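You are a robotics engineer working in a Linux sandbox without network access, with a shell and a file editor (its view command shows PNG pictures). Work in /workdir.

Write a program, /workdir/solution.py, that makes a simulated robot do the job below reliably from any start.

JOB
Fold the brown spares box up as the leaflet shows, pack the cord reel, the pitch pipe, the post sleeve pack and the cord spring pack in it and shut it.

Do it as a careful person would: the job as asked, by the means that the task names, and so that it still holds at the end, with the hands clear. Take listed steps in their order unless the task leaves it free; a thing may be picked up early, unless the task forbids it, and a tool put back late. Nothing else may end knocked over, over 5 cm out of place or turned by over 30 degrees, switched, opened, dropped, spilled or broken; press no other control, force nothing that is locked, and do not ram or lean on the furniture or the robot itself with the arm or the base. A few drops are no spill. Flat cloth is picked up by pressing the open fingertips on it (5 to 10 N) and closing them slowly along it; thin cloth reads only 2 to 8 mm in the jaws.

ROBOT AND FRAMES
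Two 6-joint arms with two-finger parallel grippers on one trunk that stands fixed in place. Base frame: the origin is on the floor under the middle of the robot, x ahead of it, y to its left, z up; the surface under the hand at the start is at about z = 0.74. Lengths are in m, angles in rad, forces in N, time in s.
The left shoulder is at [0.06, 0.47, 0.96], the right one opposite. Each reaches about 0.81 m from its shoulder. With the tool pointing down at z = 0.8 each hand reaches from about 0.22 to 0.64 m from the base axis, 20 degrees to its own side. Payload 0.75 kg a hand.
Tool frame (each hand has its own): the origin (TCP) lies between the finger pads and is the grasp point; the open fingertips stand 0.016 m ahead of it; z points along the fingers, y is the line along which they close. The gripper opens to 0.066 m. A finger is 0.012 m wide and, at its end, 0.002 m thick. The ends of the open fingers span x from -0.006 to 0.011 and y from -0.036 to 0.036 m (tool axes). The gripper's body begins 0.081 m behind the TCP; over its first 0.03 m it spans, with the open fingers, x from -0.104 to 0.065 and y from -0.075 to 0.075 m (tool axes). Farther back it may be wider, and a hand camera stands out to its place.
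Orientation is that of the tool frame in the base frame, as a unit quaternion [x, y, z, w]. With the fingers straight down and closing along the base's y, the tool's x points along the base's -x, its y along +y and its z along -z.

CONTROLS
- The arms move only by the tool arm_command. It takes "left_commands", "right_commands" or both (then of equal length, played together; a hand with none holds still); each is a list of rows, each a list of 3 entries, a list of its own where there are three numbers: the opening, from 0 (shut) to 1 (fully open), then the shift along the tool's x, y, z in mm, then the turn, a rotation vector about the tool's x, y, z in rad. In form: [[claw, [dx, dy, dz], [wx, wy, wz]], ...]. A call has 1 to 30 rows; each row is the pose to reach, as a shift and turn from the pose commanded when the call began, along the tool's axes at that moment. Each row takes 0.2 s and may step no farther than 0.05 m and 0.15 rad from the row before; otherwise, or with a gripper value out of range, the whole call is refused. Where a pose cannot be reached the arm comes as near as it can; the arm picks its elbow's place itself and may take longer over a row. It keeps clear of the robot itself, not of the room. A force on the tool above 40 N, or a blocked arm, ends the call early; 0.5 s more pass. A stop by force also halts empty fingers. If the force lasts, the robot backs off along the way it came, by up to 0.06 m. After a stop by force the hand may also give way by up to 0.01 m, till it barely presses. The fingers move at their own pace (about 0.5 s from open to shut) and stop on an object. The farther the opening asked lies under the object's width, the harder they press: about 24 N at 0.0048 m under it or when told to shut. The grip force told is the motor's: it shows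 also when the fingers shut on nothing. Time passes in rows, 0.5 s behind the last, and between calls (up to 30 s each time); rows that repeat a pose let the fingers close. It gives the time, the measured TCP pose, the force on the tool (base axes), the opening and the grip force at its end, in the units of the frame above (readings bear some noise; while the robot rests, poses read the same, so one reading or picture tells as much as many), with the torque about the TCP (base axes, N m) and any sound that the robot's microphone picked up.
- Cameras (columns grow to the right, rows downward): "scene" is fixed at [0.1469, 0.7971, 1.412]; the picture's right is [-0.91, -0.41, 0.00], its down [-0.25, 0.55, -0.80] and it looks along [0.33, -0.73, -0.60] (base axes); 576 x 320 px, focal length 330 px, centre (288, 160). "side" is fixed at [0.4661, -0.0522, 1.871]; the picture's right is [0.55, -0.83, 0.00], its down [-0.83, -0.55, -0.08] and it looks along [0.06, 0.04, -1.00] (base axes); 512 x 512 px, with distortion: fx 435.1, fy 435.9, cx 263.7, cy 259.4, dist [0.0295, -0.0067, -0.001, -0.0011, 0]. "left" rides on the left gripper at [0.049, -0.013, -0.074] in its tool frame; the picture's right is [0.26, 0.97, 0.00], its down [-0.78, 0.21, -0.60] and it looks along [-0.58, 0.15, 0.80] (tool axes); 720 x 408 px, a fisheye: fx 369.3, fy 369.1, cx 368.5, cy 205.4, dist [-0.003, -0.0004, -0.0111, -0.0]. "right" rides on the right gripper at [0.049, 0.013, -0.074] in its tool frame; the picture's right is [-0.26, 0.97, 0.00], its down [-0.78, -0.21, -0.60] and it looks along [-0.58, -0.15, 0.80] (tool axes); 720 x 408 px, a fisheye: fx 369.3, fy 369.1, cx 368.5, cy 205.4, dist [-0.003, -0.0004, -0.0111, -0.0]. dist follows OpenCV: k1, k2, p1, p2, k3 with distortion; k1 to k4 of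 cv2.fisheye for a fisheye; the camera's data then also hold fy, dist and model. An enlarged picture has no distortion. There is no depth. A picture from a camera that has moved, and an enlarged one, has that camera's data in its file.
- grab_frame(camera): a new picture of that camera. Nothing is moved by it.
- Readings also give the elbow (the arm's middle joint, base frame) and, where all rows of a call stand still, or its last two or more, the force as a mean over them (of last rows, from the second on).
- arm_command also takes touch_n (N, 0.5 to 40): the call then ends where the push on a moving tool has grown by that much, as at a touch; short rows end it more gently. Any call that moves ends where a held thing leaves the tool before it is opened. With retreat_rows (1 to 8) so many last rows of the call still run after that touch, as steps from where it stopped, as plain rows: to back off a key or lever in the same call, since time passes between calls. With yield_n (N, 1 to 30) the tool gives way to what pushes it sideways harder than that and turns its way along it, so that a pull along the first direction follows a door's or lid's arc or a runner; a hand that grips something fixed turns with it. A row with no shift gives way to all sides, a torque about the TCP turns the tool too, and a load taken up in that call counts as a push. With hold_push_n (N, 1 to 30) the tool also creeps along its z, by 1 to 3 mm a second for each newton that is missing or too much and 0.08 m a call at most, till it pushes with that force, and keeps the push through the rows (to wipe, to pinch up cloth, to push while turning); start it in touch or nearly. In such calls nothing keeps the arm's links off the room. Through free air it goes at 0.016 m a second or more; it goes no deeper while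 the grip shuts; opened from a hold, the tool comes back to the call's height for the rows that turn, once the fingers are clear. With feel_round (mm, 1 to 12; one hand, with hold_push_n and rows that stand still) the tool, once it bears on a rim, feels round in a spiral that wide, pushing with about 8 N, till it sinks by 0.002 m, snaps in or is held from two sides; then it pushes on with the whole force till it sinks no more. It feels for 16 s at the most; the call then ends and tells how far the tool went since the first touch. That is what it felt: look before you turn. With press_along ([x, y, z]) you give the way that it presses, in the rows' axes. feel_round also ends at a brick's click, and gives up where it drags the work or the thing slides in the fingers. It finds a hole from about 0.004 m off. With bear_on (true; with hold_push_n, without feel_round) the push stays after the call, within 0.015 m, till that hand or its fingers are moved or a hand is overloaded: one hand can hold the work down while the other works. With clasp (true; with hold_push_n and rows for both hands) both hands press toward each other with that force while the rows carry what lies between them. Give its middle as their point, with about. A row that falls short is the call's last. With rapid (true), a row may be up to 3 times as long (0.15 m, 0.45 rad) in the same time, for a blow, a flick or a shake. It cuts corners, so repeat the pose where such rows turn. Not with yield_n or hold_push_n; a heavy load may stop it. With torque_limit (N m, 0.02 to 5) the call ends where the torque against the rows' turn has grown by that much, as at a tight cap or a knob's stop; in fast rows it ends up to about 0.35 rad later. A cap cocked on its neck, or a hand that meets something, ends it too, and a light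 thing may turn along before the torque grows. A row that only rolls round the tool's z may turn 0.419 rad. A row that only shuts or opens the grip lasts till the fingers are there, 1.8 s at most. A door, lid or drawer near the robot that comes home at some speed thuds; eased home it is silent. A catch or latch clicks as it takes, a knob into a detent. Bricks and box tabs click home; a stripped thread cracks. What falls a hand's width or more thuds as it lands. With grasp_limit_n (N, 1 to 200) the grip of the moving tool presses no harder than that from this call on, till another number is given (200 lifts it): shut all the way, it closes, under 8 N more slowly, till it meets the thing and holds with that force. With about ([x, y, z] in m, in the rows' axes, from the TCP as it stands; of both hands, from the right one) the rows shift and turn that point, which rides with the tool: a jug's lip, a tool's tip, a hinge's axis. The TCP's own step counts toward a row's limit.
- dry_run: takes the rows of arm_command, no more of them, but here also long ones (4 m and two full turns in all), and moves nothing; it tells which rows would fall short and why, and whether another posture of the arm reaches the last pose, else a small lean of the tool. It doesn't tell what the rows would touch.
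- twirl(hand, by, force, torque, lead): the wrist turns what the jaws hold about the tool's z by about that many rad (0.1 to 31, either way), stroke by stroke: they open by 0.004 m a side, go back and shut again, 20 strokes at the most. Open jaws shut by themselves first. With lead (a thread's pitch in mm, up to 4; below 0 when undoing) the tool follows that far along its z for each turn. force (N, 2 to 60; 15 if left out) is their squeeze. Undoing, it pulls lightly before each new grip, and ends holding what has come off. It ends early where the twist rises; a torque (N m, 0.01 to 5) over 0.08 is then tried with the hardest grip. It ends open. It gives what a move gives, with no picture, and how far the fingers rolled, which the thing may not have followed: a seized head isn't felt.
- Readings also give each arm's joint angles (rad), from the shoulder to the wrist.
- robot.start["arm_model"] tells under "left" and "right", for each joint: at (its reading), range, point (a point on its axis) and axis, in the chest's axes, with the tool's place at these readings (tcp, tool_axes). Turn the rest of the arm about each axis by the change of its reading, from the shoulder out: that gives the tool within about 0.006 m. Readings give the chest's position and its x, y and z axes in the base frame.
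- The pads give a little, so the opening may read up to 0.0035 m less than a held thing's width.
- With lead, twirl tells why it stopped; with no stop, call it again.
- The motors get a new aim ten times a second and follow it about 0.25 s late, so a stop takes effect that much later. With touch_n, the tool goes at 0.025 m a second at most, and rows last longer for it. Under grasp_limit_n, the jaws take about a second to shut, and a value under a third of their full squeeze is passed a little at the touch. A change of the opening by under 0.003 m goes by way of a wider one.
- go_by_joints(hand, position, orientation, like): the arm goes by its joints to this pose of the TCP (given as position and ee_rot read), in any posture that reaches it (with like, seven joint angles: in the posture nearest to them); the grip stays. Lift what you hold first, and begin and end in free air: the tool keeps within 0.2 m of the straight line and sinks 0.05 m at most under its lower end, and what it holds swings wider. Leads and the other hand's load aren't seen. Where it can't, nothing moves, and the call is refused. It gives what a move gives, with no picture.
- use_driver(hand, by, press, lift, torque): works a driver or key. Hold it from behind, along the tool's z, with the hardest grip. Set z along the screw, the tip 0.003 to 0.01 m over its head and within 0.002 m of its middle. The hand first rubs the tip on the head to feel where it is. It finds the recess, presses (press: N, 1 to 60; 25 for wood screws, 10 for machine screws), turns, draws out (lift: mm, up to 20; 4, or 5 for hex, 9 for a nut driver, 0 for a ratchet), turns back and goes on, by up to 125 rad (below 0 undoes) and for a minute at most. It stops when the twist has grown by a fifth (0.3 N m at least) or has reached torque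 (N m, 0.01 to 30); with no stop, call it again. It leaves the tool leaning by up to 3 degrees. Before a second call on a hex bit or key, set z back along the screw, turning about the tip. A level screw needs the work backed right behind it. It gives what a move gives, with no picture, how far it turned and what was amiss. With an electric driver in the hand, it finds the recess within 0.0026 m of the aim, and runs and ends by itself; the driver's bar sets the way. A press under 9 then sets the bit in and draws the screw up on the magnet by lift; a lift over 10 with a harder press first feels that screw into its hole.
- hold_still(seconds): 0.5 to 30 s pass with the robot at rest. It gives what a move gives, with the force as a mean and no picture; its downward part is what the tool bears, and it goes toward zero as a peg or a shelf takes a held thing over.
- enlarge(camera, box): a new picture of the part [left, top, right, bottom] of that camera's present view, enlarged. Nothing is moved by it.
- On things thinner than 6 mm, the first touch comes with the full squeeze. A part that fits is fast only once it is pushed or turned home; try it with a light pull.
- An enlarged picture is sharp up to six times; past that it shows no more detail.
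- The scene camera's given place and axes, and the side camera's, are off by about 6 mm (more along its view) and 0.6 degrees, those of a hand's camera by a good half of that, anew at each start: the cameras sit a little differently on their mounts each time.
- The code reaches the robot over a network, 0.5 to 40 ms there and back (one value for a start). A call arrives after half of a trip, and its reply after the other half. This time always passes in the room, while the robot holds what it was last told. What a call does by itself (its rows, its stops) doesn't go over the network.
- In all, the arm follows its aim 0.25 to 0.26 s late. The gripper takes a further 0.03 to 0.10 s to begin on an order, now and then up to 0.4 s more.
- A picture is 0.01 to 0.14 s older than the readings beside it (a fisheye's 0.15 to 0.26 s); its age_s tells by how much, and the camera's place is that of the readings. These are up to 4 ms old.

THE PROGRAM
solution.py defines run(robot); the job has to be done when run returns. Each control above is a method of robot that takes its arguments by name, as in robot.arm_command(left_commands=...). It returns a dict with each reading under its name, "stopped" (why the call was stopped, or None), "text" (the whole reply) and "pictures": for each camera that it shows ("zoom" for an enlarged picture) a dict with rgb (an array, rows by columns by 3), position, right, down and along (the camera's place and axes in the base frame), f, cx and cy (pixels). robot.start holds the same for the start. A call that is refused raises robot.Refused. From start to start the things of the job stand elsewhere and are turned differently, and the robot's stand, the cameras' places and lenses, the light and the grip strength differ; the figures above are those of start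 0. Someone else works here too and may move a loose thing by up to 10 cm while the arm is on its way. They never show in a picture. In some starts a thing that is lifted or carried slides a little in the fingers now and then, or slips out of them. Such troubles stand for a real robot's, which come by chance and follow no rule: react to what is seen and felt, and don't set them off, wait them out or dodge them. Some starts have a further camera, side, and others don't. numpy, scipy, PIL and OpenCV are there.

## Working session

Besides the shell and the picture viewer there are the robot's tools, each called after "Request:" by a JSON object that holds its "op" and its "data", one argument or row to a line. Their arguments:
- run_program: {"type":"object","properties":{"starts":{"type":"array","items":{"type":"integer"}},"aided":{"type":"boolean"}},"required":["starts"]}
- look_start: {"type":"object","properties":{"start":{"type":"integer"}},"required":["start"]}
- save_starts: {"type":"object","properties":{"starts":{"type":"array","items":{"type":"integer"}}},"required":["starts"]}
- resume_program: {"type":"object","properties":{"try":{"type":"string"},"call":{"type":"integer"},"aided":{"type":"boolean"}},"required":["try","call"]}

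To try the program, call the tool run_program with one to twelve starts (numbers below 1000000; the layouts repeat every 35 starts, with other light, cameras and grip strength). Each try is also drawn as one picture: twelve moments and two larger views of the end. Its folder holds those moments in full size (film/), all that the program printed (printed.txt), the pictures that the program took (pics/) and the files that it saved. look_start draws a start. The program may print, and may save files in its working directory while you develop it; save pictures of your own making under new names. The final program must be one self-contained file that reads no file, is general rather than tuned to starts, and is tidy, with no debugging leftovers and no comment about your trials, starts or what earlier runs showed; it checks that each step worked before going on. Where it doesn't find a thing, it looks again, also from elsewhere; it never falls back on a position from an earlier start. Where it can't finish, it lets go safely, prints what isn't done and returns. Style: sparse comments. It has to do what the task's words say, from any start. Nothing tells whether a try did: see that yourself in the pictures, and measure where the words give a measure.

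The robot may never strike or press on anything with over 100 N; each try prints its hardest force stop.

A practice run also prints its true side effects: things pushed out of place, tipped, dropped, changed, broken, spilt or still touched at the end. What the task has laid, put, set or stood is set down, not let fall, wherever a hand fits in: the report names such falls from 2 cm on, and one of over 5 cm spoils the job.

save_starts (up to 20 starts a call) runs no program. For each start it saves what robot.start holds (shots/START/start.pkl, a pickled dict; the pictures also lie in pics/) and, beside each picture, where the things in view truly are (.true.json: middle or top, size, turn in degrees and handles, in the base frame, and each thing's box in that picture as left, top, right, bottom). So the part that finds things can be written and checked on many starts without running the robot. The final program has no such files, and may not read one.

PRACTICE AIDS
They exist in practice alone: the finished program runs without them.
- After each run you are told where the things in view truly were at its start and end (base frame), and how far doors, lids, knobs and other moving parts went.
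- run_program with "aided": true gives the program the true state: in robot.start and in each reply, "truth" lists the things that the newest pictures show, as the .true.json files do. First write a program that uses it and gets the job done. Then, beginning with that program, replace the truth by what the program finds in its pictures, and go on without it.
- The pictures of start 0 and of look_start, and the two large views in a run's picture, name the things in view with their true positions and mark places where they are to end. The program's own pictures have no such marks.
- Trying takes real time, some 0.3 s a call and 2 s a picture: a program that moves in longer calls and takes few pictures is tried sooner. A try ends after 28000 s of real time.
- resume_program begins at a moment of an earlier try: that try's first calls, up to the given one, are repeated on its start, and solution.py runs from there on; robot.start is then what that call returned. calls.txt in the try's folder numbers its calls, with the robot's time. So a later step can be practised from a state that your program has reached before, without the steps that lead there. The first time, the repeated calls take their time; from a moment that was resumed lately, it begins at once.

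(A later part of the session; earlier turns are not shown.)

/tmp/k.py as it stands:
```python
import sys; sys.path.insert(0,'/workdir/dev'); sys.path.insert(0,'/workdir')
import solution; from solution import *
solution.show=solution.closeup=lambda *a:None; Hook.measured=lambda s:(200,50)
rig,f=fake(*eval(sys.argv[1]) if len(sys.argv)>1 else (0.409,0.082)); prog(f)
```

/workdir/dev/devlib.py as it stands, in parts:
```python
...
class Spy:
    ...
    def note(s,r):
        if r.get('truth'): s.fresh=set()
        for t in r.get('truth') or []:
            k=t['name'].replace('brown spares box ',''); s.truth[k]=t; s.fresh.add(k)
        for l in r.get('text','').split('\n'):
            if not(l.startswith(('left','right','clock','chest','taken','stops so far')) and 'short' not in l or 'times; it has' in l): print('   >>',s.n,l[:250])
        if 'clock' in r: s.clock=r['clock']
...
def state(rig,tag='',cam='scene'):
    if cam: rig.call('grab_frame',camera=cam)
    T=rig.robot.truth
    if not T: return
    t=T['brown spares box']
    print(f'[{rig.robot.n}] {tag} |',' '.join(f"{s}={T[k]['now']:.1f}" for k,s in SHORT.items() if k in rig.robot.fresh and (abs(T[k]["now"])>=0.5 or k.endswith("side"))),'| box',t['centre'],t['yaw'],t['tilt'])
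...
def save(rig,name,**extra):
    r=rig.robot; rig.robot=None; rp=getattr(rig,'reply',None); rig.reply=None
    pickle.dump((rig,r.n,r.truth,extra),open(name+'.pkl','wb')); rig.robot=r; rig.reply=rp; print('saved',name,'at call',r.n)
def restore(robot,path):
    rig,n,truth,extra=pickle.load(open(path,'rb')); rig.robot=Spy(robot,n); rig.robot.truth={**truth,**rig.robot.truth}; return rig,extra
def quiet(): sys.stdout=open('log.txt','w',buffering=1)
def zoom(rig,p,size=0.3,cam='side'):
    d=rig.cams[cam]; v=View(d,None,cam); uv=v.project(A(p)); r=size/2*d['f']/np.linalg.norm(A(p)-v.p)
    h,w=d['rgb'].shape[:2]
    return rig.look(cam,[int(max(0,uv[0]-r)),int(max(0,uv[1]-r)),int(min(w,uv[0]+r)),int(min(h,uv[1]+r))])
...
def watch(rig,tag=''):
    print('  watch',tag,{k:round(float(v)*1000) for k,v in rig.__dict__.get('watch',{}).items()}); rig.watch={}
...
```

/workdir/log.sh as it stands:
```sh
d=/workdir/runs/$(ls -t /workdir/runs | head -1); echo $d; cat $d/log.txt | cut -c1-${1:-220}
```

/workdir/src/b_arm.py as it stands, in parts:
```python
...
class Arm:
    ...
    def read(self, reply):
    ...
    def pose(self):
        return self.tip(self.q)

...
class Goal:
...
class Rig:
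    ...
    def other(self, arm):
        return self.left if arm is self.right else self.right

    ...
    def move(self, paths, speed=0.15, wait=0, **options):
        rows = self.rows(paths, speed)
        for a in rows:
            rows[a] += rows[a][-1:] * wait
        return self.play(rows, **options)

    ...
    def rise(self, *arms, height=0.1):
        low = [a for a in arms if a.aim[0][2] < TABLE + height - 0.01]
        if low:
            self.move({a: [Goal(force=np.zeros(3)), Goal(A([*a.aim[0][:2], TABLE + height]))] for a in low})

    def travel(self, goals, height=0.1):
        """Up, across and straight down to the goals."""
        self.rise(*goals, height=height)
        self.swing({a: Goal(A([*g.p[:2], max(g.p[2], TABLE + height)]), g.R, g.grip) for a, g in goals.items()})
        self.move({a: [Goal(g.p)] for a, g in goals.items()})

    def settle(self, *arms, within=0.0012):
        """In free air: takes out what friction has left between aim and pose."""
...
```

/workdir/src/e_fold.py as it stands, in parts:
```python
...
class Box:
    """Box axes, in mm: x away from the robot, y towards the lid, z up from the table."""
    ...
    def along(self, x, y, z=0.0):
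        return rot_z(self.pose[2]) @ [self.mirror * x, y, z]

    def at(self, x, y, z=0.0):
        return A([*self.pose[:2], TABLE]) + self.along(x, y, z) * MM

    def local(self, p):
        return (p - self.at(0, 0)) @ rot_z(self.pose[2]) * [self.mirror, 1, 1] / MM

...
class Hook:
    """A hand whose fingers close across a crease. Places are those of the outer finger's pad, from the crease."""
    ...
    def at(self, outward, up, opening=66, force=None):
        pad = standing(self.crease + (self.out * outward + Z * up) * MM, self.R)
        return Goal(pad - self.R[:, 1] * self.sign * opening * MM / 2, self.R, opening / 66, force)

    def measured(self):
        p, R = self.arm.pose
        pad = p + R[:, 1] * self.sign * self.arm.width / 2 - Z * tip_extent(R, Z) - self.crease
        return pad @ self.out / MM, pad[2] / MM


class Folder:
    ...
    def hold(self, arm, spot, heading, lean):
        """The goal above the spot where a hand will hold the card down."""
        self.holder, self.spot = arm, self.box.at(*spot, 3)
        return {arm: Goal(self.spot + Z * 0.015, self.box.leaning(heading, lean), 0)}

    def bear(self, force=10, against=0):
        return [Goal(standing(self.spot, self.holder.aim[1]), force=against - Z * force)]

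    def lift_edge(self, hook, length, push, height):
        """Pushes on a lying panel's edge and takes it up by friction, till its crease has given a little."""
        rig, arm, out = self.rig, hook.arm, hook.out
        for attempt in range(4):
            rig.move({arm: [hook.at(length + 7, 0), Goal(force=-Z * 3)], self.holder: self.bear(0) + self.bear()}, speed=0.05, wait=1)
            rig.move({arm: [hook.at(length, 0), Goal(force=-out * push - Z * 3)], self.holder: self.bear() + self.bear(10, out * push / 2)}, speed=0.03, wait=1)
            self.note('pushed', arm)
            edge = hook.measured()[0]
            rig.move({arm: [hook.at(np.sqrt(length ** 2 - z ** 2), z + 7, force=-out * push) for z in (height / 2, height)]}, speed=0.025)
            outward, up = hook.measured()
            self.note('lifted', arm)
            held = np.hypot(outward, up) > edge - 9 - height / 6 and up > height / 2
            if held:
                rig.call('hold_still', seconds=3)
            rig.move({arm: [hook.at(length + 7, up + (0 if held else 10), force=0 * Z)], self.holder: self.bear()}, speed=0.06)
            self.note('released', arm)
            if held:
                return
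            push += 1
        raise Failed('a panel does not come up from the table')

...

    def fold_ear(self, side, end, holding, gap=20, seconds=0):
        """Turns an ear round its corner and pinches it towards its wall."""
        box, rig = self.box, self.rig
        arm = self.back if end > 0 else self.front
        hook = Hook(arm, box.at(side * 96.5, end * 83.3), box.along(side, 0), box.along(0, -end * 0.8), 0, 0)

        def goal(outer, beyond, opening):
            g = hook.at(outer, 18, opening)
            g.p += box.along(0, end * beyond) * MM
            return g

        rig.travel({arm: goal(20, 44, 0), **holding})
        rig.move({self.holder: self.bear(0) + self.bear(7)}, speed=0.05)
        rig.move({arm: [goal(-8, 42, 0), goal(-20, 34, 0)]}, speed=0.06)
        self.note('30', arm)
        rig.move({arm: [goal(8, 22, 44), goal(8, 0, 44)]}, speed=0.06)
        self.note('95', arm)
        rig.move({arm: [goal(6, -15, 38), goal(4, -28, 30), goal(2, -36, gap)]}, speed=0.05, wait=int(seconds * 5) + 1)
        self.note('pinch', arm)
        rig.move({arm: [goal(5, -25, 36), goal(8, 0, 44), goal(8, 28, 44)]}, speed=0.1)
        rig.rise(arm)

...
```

```bash
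cd /workdir
python3 - <<'E'
s=open('src/e_fold.py').read()
a=s.index("    def lift_edge"); b=s.index("    def fold_ear")
new='''    def tilt(self, side, degrees):
        """Holds one side down and lifts the blank by the other, so that the first one's crease takes a set."""
        box, rig = self.box, self.rig
        arm, end = (self.front, -1) if side < 0 else (self.back, 1)
        hook = Hook(arm, box.at(side * 96.5, 0), box.along(-side, 0), box.along(0, -end * (0.4 - side * 0.05)), 10, 240)
        out, push = hook.out, 7
        rig.travel({arm: hook.at(252, 20), **self.hold(rig.other(arm), (side * 132, 0), end * 90, 35)})
        rig.settle(*rig.arms)
        rig.move({arm: [hook.at(252, 0), Goal(force=-Z * 2)], self.holder: self.bear(0) + self.bear(13)}, speed=0.05, wait=1)
        rig.move({arm: [hook.at(243.8, 0), Goal(force=-out * push - Z * 2)],
                  self.holder: self.bear(13) + self.bear(13, out * push / 2)}, speed=0.03, wait=1)

        def arc(angles):
            return [hook.at(243.8 * np.cos(a), 243.8 * np.sin(a), force=Z - (out * np.cos(a) + Z * np.sin(a)) * push) for a in rad(angles)]

        rig.move({arm: arc([3, degrees / 2, degrees])}, speed=0.04, wait=15)
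        self.note('tilted', arm)
        rig.move({arm: arc([degrees / 2, 5])}, speed=0.06)
        rig.move({self.holder: [Goal(force=0 * Z), Goal(self.spot + Z * 0.03)], arm: [Goal(force=0 * Z), hook.at(256, 20)]}, speed=0.06)
        rig.rise(*rig.arms)

    def fold_flat(self, arm, hinge, out, length, slant, holding, top=175, seconds=0):
        """Hooks a panel that stands a little off the table and lays it over, while the other hand holds the card down."""
        box, rig = self.box, self.rig
        hook = Hook(arm, box.at(*hinge), box.along(*out), box.along(*slant), 10, length)
        rig.travel({arm: hook.at(length + 7, 20), **holding})
        rig.settle(*rig.arms)

        def behind(angle, r, force):
            c, s = np.cos(rad(angle)), np.sin(rad(angle))
            return hook.at(r * c + 1.5 * s, r * s + 1.5 - 1.5 * c, force=force * (Z * c - hook.out * s))

        push = -hook.out * 7
        rig.move({arm: [hook.at(length + 7, 0), Goal(force=-Z * 2)], self.holder: self.bear(0) + self.bear(13)}, speed=0.05, wait=1)
        rig.move({arm: [hook.at(length - 1, 0), Goal(force=push - Z * 2)], self.holder: self.bear(13) + self.bear(13, -push / 2)}, speed=0.03)
        self.note('pushed', arm)
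        path = [hook.at(length * np.cos(rad(a)) - 1, length * np.sin(rad(a)) - low, force=push + Z) for a, low in ((20, 5), (35, 7), (50, 10))]
        rig.move({arm: path}, speed=0.04)
        self.note('50', arm)
        path = [behind(angle, length - 14, 4) for angle in [*range(70, top, 15), top]]
        rig.move({arm: path[:3]}, speed=0.06)
        self.note('100', arm)
        rig.move({arm: path[3:], self.holder: self.bear(10)}, speed=0.08, wait=int(seconds * 5))
        self.note('top', arm, None)
        rig.move({arm: [behind(angle, length - 10, 0) for angle in (150, 125, 100, 75)]}, speed=0.15)
        rig.rise(*rig.arms)

'''
open('src/e_fold.py','w').write(s[:a]+new+s[b:])
E
cat > solution.py <<'E'
import sys; sys.path.insert(0,'/workdir/dev')
from devlib import *
def prog(f):
    rig=f.rig
    f.tilt(1,18); f.sync(); watch(rig)
    f.tilt(-1,22); f.sync(); watch(rig)
    f.fold_flat(f.front,(96.5,-15),(1,0),50.8,(0,0.45),f.hold(f.back,(-55,15),-90,40),seconds=1); f.sync(); watch(rig)
    f.fold_flat(f.back,(-96.5,15),(-1,0),50.8,(0,-0.4),f.hold(f.front,(55,-15),90,40),seconds=1); f.sync(); watch(rig)
def run(robot):
    quiet(); rig,ex_=restore(robot,'/workdir/runs/021_start5/a.pkl')
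    f=Folder(rig,Box(ex_['box'])); prog(f); save(rig,'a',box=f.box.pose); zoom(rig,f.box.at(0,0),0.45,'scene')
E
python3 /tmp/k.py 2>&1| tail -4|cut -c1-200
```

```text
  watch  {'hands': 85, 'plat': 13, '-foot': -583, 'body z': 43, 'elbow': 104, 'q4': 63}
  watch  {'hands': 9000, 'plat': 22, '-foot': -588, 'body z': 43, 'elbow': 54, 'q4': 38}
  watch  {'hands': 42, 'plat': 86, '-foot': -586, 'body z': 34, 'elbow': 60, 'q4': 47}
  watch  {'hands': 38, 'plat': 15, '-foot': -509, 'body z': 34, 'elbow': 113, 'q4': 52}
```

Request:
{"op": "resume_program", "data": {
  "try": "021_start5",
  "call": 76,
  "aided": true
}}

```text
start 5: the program ran to its end; ended at 152 s after 61 calls; force stops 0; side effects: none; picture: runs/030_start5/film.png
truly, at the start (base frame, m): brown spares box middle [0.419, 0.119, 0.741], turned -172.0 degrees; cord reel middle [0.348, 0.378, 0.751], turned 176.0 degrees; brown spares box inside top [0.419, 0.117, 0.743], turned -172.0 degrees; pitch pipe middle [0.539, 0.362, 0.749], turned -23.0 degrees; post sleeve pack middle [0.317, -0.304, 0.75], turned -81.0 degrees; cord spring pack middle [0.388, -0.306, 0.749], turned -107.0 degrees; brown spares box right lid wing middle [0.34, -0.117, 0.741], turned to 0.0 degrees (shut 90.0, open 0.0); brown spares box right back ear middle [0.314, -0.009, 0.741], turned to 0.0 degrees (shut 90.0, open 0.0); brown spares box lid middle [0.45, -0.098, 0.741], turned to 0.0 degrees (shut 90.0, open 0.0); brown spares box back wall middle [0.435, 0.008, 0.741], turned to -0.0 degrees (shut 90.0, open 0.0); brown spares box front wall middle [0.403, 0.23, 0.741], turned to -0.0 degrees (shut 90.0, open 0.0); brown spares box wall top middle [0.398, 0.259, 0.741], turned to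 -0.0 degrees (shut 90.0, open 0.0); brown spares box right front ear middle [0.282, 0.213, 0.741], turned to -0.0 degrees (shut 90.0, open 0.0); brown spares box inner wall middle [0.394, 0.287, 0.741], turned to -0.0 degrees (shut 90.0, open 0.0); brown spares box lid flap middle [0.465, -0.199, 0.741], turned to 0.0 degrees (shut 90.0, open 0.0); brown spares box right side middle [0.298, 0.102, 0.741], turned to 0.0 degrees (shut 90.0, open 0.0)
truly, at the end (base frame, m): brown spares box middle [0.411, 0.085, 0.741], turned -177.0 degrees; cord reel middle [0.348, 0.378, 0.751], turned 176.0 degrees; brown spares box inside top [0.411, 0.083, 0.743], turned -177.0 degrees; pitch pipe middle [0.539, 0.362, 0.749], turned -23.0 degrees; post sleeve pack middle [0.317, -0.304, 0.75], turned -81.0 degrees; cord spring pack middle [0.388, -0.306, 0.749], turned -107.0 degrees; brown spares box right side middle [0.289, 0.078, 0.742], turned to 0.1 degrees (shut 90.0, open 0.0); brown spares box left side middle [0.533, 0.091, 0.742], turned to 0.1 degrees (shut 90.0, open 0.0); brown spares box right back ear middle [0.295, -0.033, 0.742], turned to 0.4 degrees (shut 90.0, open 0.0); brown spares box front wall middle [0.405, 0.197, 0.742], turned to 0.1 degrees (shut 90.0, open 0.0); brown spares box left front ear middle [0.526, 0.203, 0.742], turned to 0.1 degrees (shut 90.0, open 0.0); brown spares box back wall middle [0.416, -0.027, 0.742], turned to 0.0 degrees (shut 90.0, open 0.0); brown spares box wall top middle [0.403, 0.226, 0.742], turned to -0.0 degrees (shut 90.0, open 0.0); brown spares box right front ear middle [0.283, 0.19, 0.742], turned to 0.1 degrees (shut 90.0, open 0.0); brown spares box left back ear middle [0.538, -0.02, 0.742], turned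 to 0.2 degrees (shut 90.0, open 0.0); brown spares box inner wall middle [0.401, 0.254, 0.742], turned to -0.0 degrees (shut 90.0, open 0.0)
truly, parts that move: brown spares box right lid wing turns from 90 (shut) to 0 (open) degrees: 0 at the start, 0 to 0.4 on the way, 0.4 at the end; brown spares box right back ear turns from 90 (shut) to 0 (open) degrees: 0 at the start, 0 to 0.5 on the way, 0.4 at the end; brown spares box lid turns from 90 (shut) to 0 (open) degrees: 0 at the start, 0 to 0 on the way, 0 at the end; brown spares box back wall turns from 90 (shut) to 0 (open) degrees: -0 at the start, -0 to 0.1 on the way, 0 at the end; brown spares box front wall turns from 90 (shut) to 0 (open) degrees: -0 at the start, -0 to 0.1 on the way, 0.1 at the end; brown spares box wall top turns from 90 (shut) to 0 (open) degrees: -0 at the start, -0 to -0 on the way, -0 at the end; brown spares box right front ear turns from 90 (shut) to 0 (open) degrees: -0 at the start, -0 to 0.1 on the way, 0.1 at the end; brown spares box inner wall turns from 90 (shut) to 0 (open) degrees: -0 at the start, -0 to -0 on the way, -0 at the end
```

```bash
cd /workdir; ./log.sh
```

```text
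/workdir/runs/030_start5
  tilted: p [-86.4   8.5  79.6] err [16.4  6.7 -3.2] F [ 0. -0. -4.] w 65.9 [86]  | RS=0.2 LS=-0.1 | box [0.409, 0.082, 0.741] -178.0 0
[90] sync | RS=0.2 LS=-0.0 | box [0.409, 0.082, 0.742] -178.0 0
  watch  {'hands': 21, 'plat': 15, '-foot': -580, 'body z': 43, 'elbow': 109, 'q4': 62}
  tilted: p [80.7  1.7 91.8] err [-16.2   3.8  -7.1] F [ 9.  7. -3.] w 65.9 [100]  | RS=-0.1 LS=0.8 | box [0.409, 0.083, 0.741] -178.0 0
[104] sync | RS=-0.0 LS=0.8 RBE=0.5 | box [0.41, 0.083, 0.742] -178.0 0
  watch  {'hands': 9000, 'plat': 24, '-foot': -585, 'body z': 43, 'elbow': 65, 'q4': 41}
  pushed: p [113.9 -18.3   7.8] err [ 0.2 -1.2  0.3] F [17.  4. -1.] w 65.9 [112]  | RS=0.1 LS=0.8 | box [0.41, 0.084, 0.741] -178.0 0
  50: p [ 80.  -11.6  28.3] err [-15.6   5.5  -8.1] F [13.  8. -4.] w 65.9 [114]  | RS=0.1 LS=0.0 RBE=0.5 | box [0.409, 0.084, 0.741] -177.0 0
  100: p [ 49.1 -16.9  37.9] err [-9.9  0.2 -7.7] F [ 9.  7. -4.] w 65.9 [116]  | RS=0.1 LS=0.0 | box [0.409, 0.084, 0.741] -177.0 0
  top: p [ 24.2 -20.3  10.3] err [-3.2 -3.1 -3.4] F [ 2. -1.  8.] w 65.7 [117]  | RS=0.1 LS=0.0 | box [0.409, 0.085, 0.741] -177.0 0
[120] sync | RS=0.1 LS=0.0 | box [0.409, 0.084, 0.741] -177.0 0
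  watch  {'hands': 42, 'plat': 88, '-foot': -585, 'body z': 34, 'elbow': 70, 'q4': 51}
  pushed: p [-115.7   15.6    6.6] err [-2.  -1.4 -0.9] F [-15.  11.   5.] w 65.9 [128]  | RS=0.1 LS=0.0 | box [0.41, 0.084, 0.741] -177.0 0
  50: p [-78.6  19.3  39.4] err [17.   2.3  3. ] F [-2.  2. -5.] w 65.9 [130]  | RS=0.1 LS=0.1 | box [0.411, 0.085, 0.741] -177.0 0
  100: p [-50.8  19.2  46.3] err [8.2 2.3 0.9] F [-7. 10.  1.] w 65.9 [132]  | RS=0.1 LS=0.1 | box [0.411, 0.085, 0.741] -177.0 0
  top: p [-30.9  20.2   9. ] err [-3.5  3.3 -4.7] F [-8. 11.  8.] w 65.9 [133]  | RS=0.1 LS=0.1 | box [0.411, 0.085, 0.741] -177.0 0
[136] sync | RS=0.1 LS=0.1 | box [0.411, 0.085, 0.741] -177.0 0
  watch  {'hands': 38, 'plat': 18, '-foot': -504, 'body z': 34, 'elbow': 112, 'q4': 51}
saved a at call 136
```

```bash
cd /workdir; cat > solution.py <<'E'
import sys; sys.path.insert(0,'/workdir/dev')
from devlib import *
def trial(f,arm,slant,lean,push,speed,down=2):
    box,rig=f.box,f.rig
    hook=Hook(arm,box.at(96.5,0),box.along(-1,0),box.along(0,-slant),lean,240); out=hook.out; at=hook.at
    rig.move({arm:[at(251,15,force=0*Z),at(251,0),Goal(force=-Z*down)]},speed=0.05)
    rig.move({arm:[at(243.8,0),Goal(force=-out*push-Z*down)],f.holder:f.bear(13)+f.bear(13,out*push/2)},speed=0.03,wait=1)
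    o0,u0=hook.measured(); y0=box.local(arm.pose[0])[1]
    rig.move({arm:[at(243.5,12,force=Z-out*push)]},speed=speed,wait=1)
    o1,u1=hook.measured(); y1=box.local(arm.pose[0])[1]
    rig.move({arm:[at(242,30,force=Z-out*push)]},speed=0.04,wait=1)
    o2,u2=hook.measured(); y2=box.local(arm.pose[0])[1]
    print(f'sl{slant} ln{lean} N{push} v{speed} d{down}: o {o0:.1f} {o1:.1f} {o2:.1f} u {u0:.1f} {u1:.1f} {u2:.1f} y {y0:.1f} {y1:.1f} {y2:.1f}',end=' '); state(rig,'','side')
    rig.move({arm:[at(243.5,10),at(252,15,force=0*Z)],f.holder:f.bear(13)},speed=0.06)
    f.box=Box([*rig.robot.truth['brown spares box']['centre'][:2],rad(rig.robot.truth['brown spares box']['yaw'])]) if rig.robot.truth else f.box
def prog(f):
    rig=f.rig; arm=f.back; box=f.box
    hook=Hook(arm,box.at(96.5,0),box.along(-1,0),box.along(0,-0.35),10,240)
    rig.travel({arm:hook.at(252,20),**f.hold(f.front,(132,0),90,35)}); rig.settle(*rig.arms)
    rig.move({f.holder:f.bear(0)+f.bear(13)},speed=0.05)
    for push in (3,5,7):
        for v in (0.01,0.05): trial(f,arm,0.35,10,push,v)
    for lean in (0,18):
        for v in (0.01,0.05): trial(f,arm,0.35,lean,5,v)
    watch(rig)
def run(robot):
    quiet(); rig,ex_=restore(robot,'/workdir/runs/021_start5/a.pkl')
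    f=Folder(rig,Box(ex_['box'])); prog(f)
E
sed -i 's/solution.show=/solution.state=solution.show=/' /tmp/k.py; python3 /tmp/k.py 2>&1| tail -1|cut -c1-2000|rev|cut -c1-150|rev
```

```text
bash: rev: command not found
bash: rev: command not found
```

```bash
cd /workdir; python3 /tmp/k.py 2>&1| tail -c 200
```

```text
200.0 u 50.0 50.0 50.0 y 9.9 0.6 0.8 sl0.35 ln18 N5 v0.05 d2: o 200.0 200.0 200.0 u 50.0 50.0 50.0 y 9.9 0.6 0.8   watch  {'hands': 85, 'plat': 0, '-foot': -583, 'body z': 43, 'elbow': 104, 'q4': 58}
```

```bash
cd /workdir; sed -i 's/for lean in (0,18)/for lean in (0,12)/' solution.py
```

```text
(no output)
```

Request:
{"op": "resume_program", "data": {
  "try": "021_start5",
  "call": 76,
  "aided": true
}}

```text
start 5: the program ran to its end; ended at 157 s after 66 calls; force stops 0; side effects: spares box left side is still touched; picture: runs/031_start5/film.png
truly, at the start (base frame, m): brown spares box middle [0.419, 0.119, 0.741], turned -172.0 degrees; cord reel middle [0.348, 0.378, 0.751], turned 176.0 degrees; brown spares box inside top [0.419, 0.117, 0.743], turned -172.0 degrees; pitch pipe middle [0.539, 0.362, 0.749], turned -23.0 degrees; post sleeve pack middle [0.317, -0.304, 0.75], turned -81.0 degrees; cord spring pack middle [0.388, -0.306, 0.749], turned -107.0 degrees; brown spares box right lid wing middle [0.34, -0.117, 0.741], turned to 0.0 degrees (shut 90.0, open 0.0); brown spares box right back ear middle [0.314, -0.009, 0.741], turned to 0.0 degrees (shut 90.0, open 0.0); brown spares box lid middle [0.45, -0.098, 0.741], turned to 0.0 degrees (shut 90.0, open 0.0); brown spares box back wall middle [0.435, 0.008, 0.741], turned to -0.0 degrees (shut 90.0, open 0.0); brown spares box front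 wall middle [0.403, 0.23, 0.741], turned to -0.0 degrees (shut 90.0, open 0.0); brown spares box wall top middle [0.398, 0.259, 0.741], turned to -0.0 degrees (shut 90.0, open 0.0); brown spares box right front ear middle [0.282, 0.213, 0.741], turned to -0.0 degrees (shut 90.0, open 0.0); brown spares box inner wall middle [0.394, 0.287, 0.741], turned to -0.0 degrees (shut 90.0, open 0.0); brown spares box lid flap middle [0.465, -0.199, 0.741], turned to 0.0 degrees (shut 90.0, open 0.0); brown spares box right side middle [0.298, 0.102, 0.741], turned to 0.0 degrees (shut 90.0, open 0.0)
truly, at the end (base frame, m): brown spares box middle [0.414, 0.093, 0.741], turned 179.0 degrees; cord reel middle [0.348, 0.378, 0.751], turned 176.0 degrees; brown spares box inside top [0.414, 0.091, 0.743], turned 179.0 degrees; pitch pipe middle [0.539, 0.362, 0.749], turned -23.0 degrees; post sleeve pack middle [0.317, -0.304, 0.75], turned -81.0 degrees; cord spring pack middle [0.388, -0.306, 0.749], turned -107.0 degrees; brown spares box left side middle [0.536, 0.089, 0.741], turned to -0.1 degrees (shut 90.0, open 0.0); brown spares box right side middle [0.292, 0.096, 0.742], turned to 1.1 degrees (shut 90.0, open 0.0); brown spares box right back ear middle [0.289, -0.016, 0.742], turned to -0.1 degrees (shut 90.0, open 0.0); brown spares box left front ear middle [0.539, 0.202, 0.742], turned to 0.2 degrees (shut 90.0, open 0.0); brown spares box left back ear middle [0.533, -0.022, 0.742], turned to 0.4 degrees (shut 90.0, open 0.0); brown spares box right front ear middle [0.295, 0.208, 0.742], turned to -0.1 degrees (shut 90.0, open 0.0); brown spares box back wall middle [0.411, -0.02, 0.741], turned to 0.0 degrees (shut 90.0, open 0.0); brown spares box front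 wall middle [0.417, 0.205, 0.742], turned to 0.0 degrees (shut 90.0, open 0.0); brown spares box wall top middle [0.417, 0.234, 0.742], turned to -0.0 degrees (shut 90.0, open 0.0); brown spares box inner wall middle [0.418, 0.262, 0.742], turned to -0.0 degrees (shut 90.0, open 0.0)
truly, parts that move: brown spares box right lid wing turns from 90 (shut) to 0 (open) degrees: 0 at the start, 0 to 0.4 on the way, 0.4 at the end; brown spares box right back ear turns from 90 (shut) to 0 (open) degrees: 0 at the start, -0.1 to 0.1 on the way, -0.1 at the end; brown spares box lid turns from 90 (shut) to 0 (open) degrees: 0 at the start, 0 to 0 on the way, 0 at the end; brown spares box back wall turns from 90 (shut) to 0 (open) degrees: -0 at the start, -0 to 2 on the way, 0 at the end; brown spares box front wall turns from 90 (shut) to 0 (open) degrees: -0 at the start, -0 to 0.1 on the way, 0 at the end; brown spares box wall top turns from 90 (shut) to 0 (open) degrees: -0 at the start, -0 to -0 on the way, -0 at the end; brown spares box right front ear turns from 90 (shut) to 0 (open) degrees: -0 at the start, -0.1 to -0 on the way, -0.1 at the end; brown spares box inner wall turns from 90 (shut) to 0 (open) degrees: -0 at the start, -0 to -0 on the way, -0 at the end
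```

```bash
cd /workdir; ./log.sh
```

```text
/workdir/runs/031_start5
sl0.35 ln10 N3 v0.01 d2: o 245.5 235.4 233.4 u -0.7 10.9 29.1 y 0.7 2.6 3.1 [87]  | RS=0.1 LS=-0.1 | box [0.409, 0.082, 0.741] -178.0 0
sl0.35 ln10 N3 v0.05 d2: o 245.5 236.4 234.2 u -0.7 12.4 28.7 y 0.9 1.7 2.1 [93]  | RS=0.1 LS=-0.1 | box [0.409, 0.082, 0.741] -178.0 0
sl0.35 ln10 N5 v0.01 d2: o 245.2 244.4 242.9 u -0.7 9.2 28.3 y 0.6 -1.2 -2.1 [99]  | RS=1.5 LS=6.3 BW=2.0 | box [0.411, 0.084, 0.753] -178.0 7
sl0.35 ln10 N5 v0.05 d2: o 245.4 230.3 228.8 u -0.8 11.5 30.5 y 1.1 4.1 4.4 [105]  | RS=1.1 LS=-0.1 | box [0.41, 0.084, 0.741] -179.0 0
sl0.35 ln10 N7 v0.01 d2: o 244.9 244.7 243.4 u -0.9 5.6 25.5 y 2.4 0.9 -0.1 [111]  | RS=1.2 LS=6.0 BW=1.9 | box [0.412, 0.085, 0.752] -179.0 6
sl0.35 ln10 N7 v0.05 d2: o 245.9 245.8 244.4 u -1.0 6.4 24.8 y 0.5 0.5 0.3 [117]  | RS=1.3 LS=5.9 BW=1.9 | box [0.412, 0.087, 0.752] -180.0 6
sl0.35 ln0 N5 v0.01 d2: o 246.4 228.9 226.5 u 1.7 10.0 30.6 y -2.6 2.5 1.0 [123]  | RS=0.7 LS=-0.1 | box [0.412, 0.088, 0.741] 180.0 0
sl0.35 ln0 N5 v0.05 d2: o 245.4 228.6 227.9 u 1.9 10.2 28.5 y -2.9 3.0 2.1 [129]  | RS=0.7 LS=-0.1 | box [0.412, 0.088, 0.741] 180.0 0
sl0.35 ln12 N5 v0.01 d2: o 245.6 245.3 243.7 u -0.9 7.2 25.5 y 2.2 1.9 -0.1 [135]  | RS=1.1 LS=5.9 BW=1.9 | box [0.413, 0.089, 0.752] 180.0 6
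sl0.35 ln12 N5 v0.05 d2: o 245.7 245.7 244.5 u -0.8 3.7 24.0 y 1.5 1.2 0.6 [141]  | RS=1.1 LS=5.7 BW=1.8 | box [0.414, 0.091, 0.751] 179.0 6
  watch  {'hands': 21, 'plat': 14, '-foot': -580, 'body z': 43, 'elbow': 109, 'q4': 62}
```

```bash
cd /workdir && ls && wc -l src/* dev/*.py
```

```text
dev
log.sh
montage.py
pics
runs
shots
solution.py
src
start0
tab.py
v
   60 src/a_base.py
  261 src/b_arm.py
  149 src/c_view.py
  193 src/e_fold.py
   33 dev/calfit.py
   24 dev/cam.py
  132 dev/devlib.py
   48 dev/fit0.py
   30 dev/kin.py
   21 dev/layouts.py
   70 dev/lib0.py
 1021 total
```

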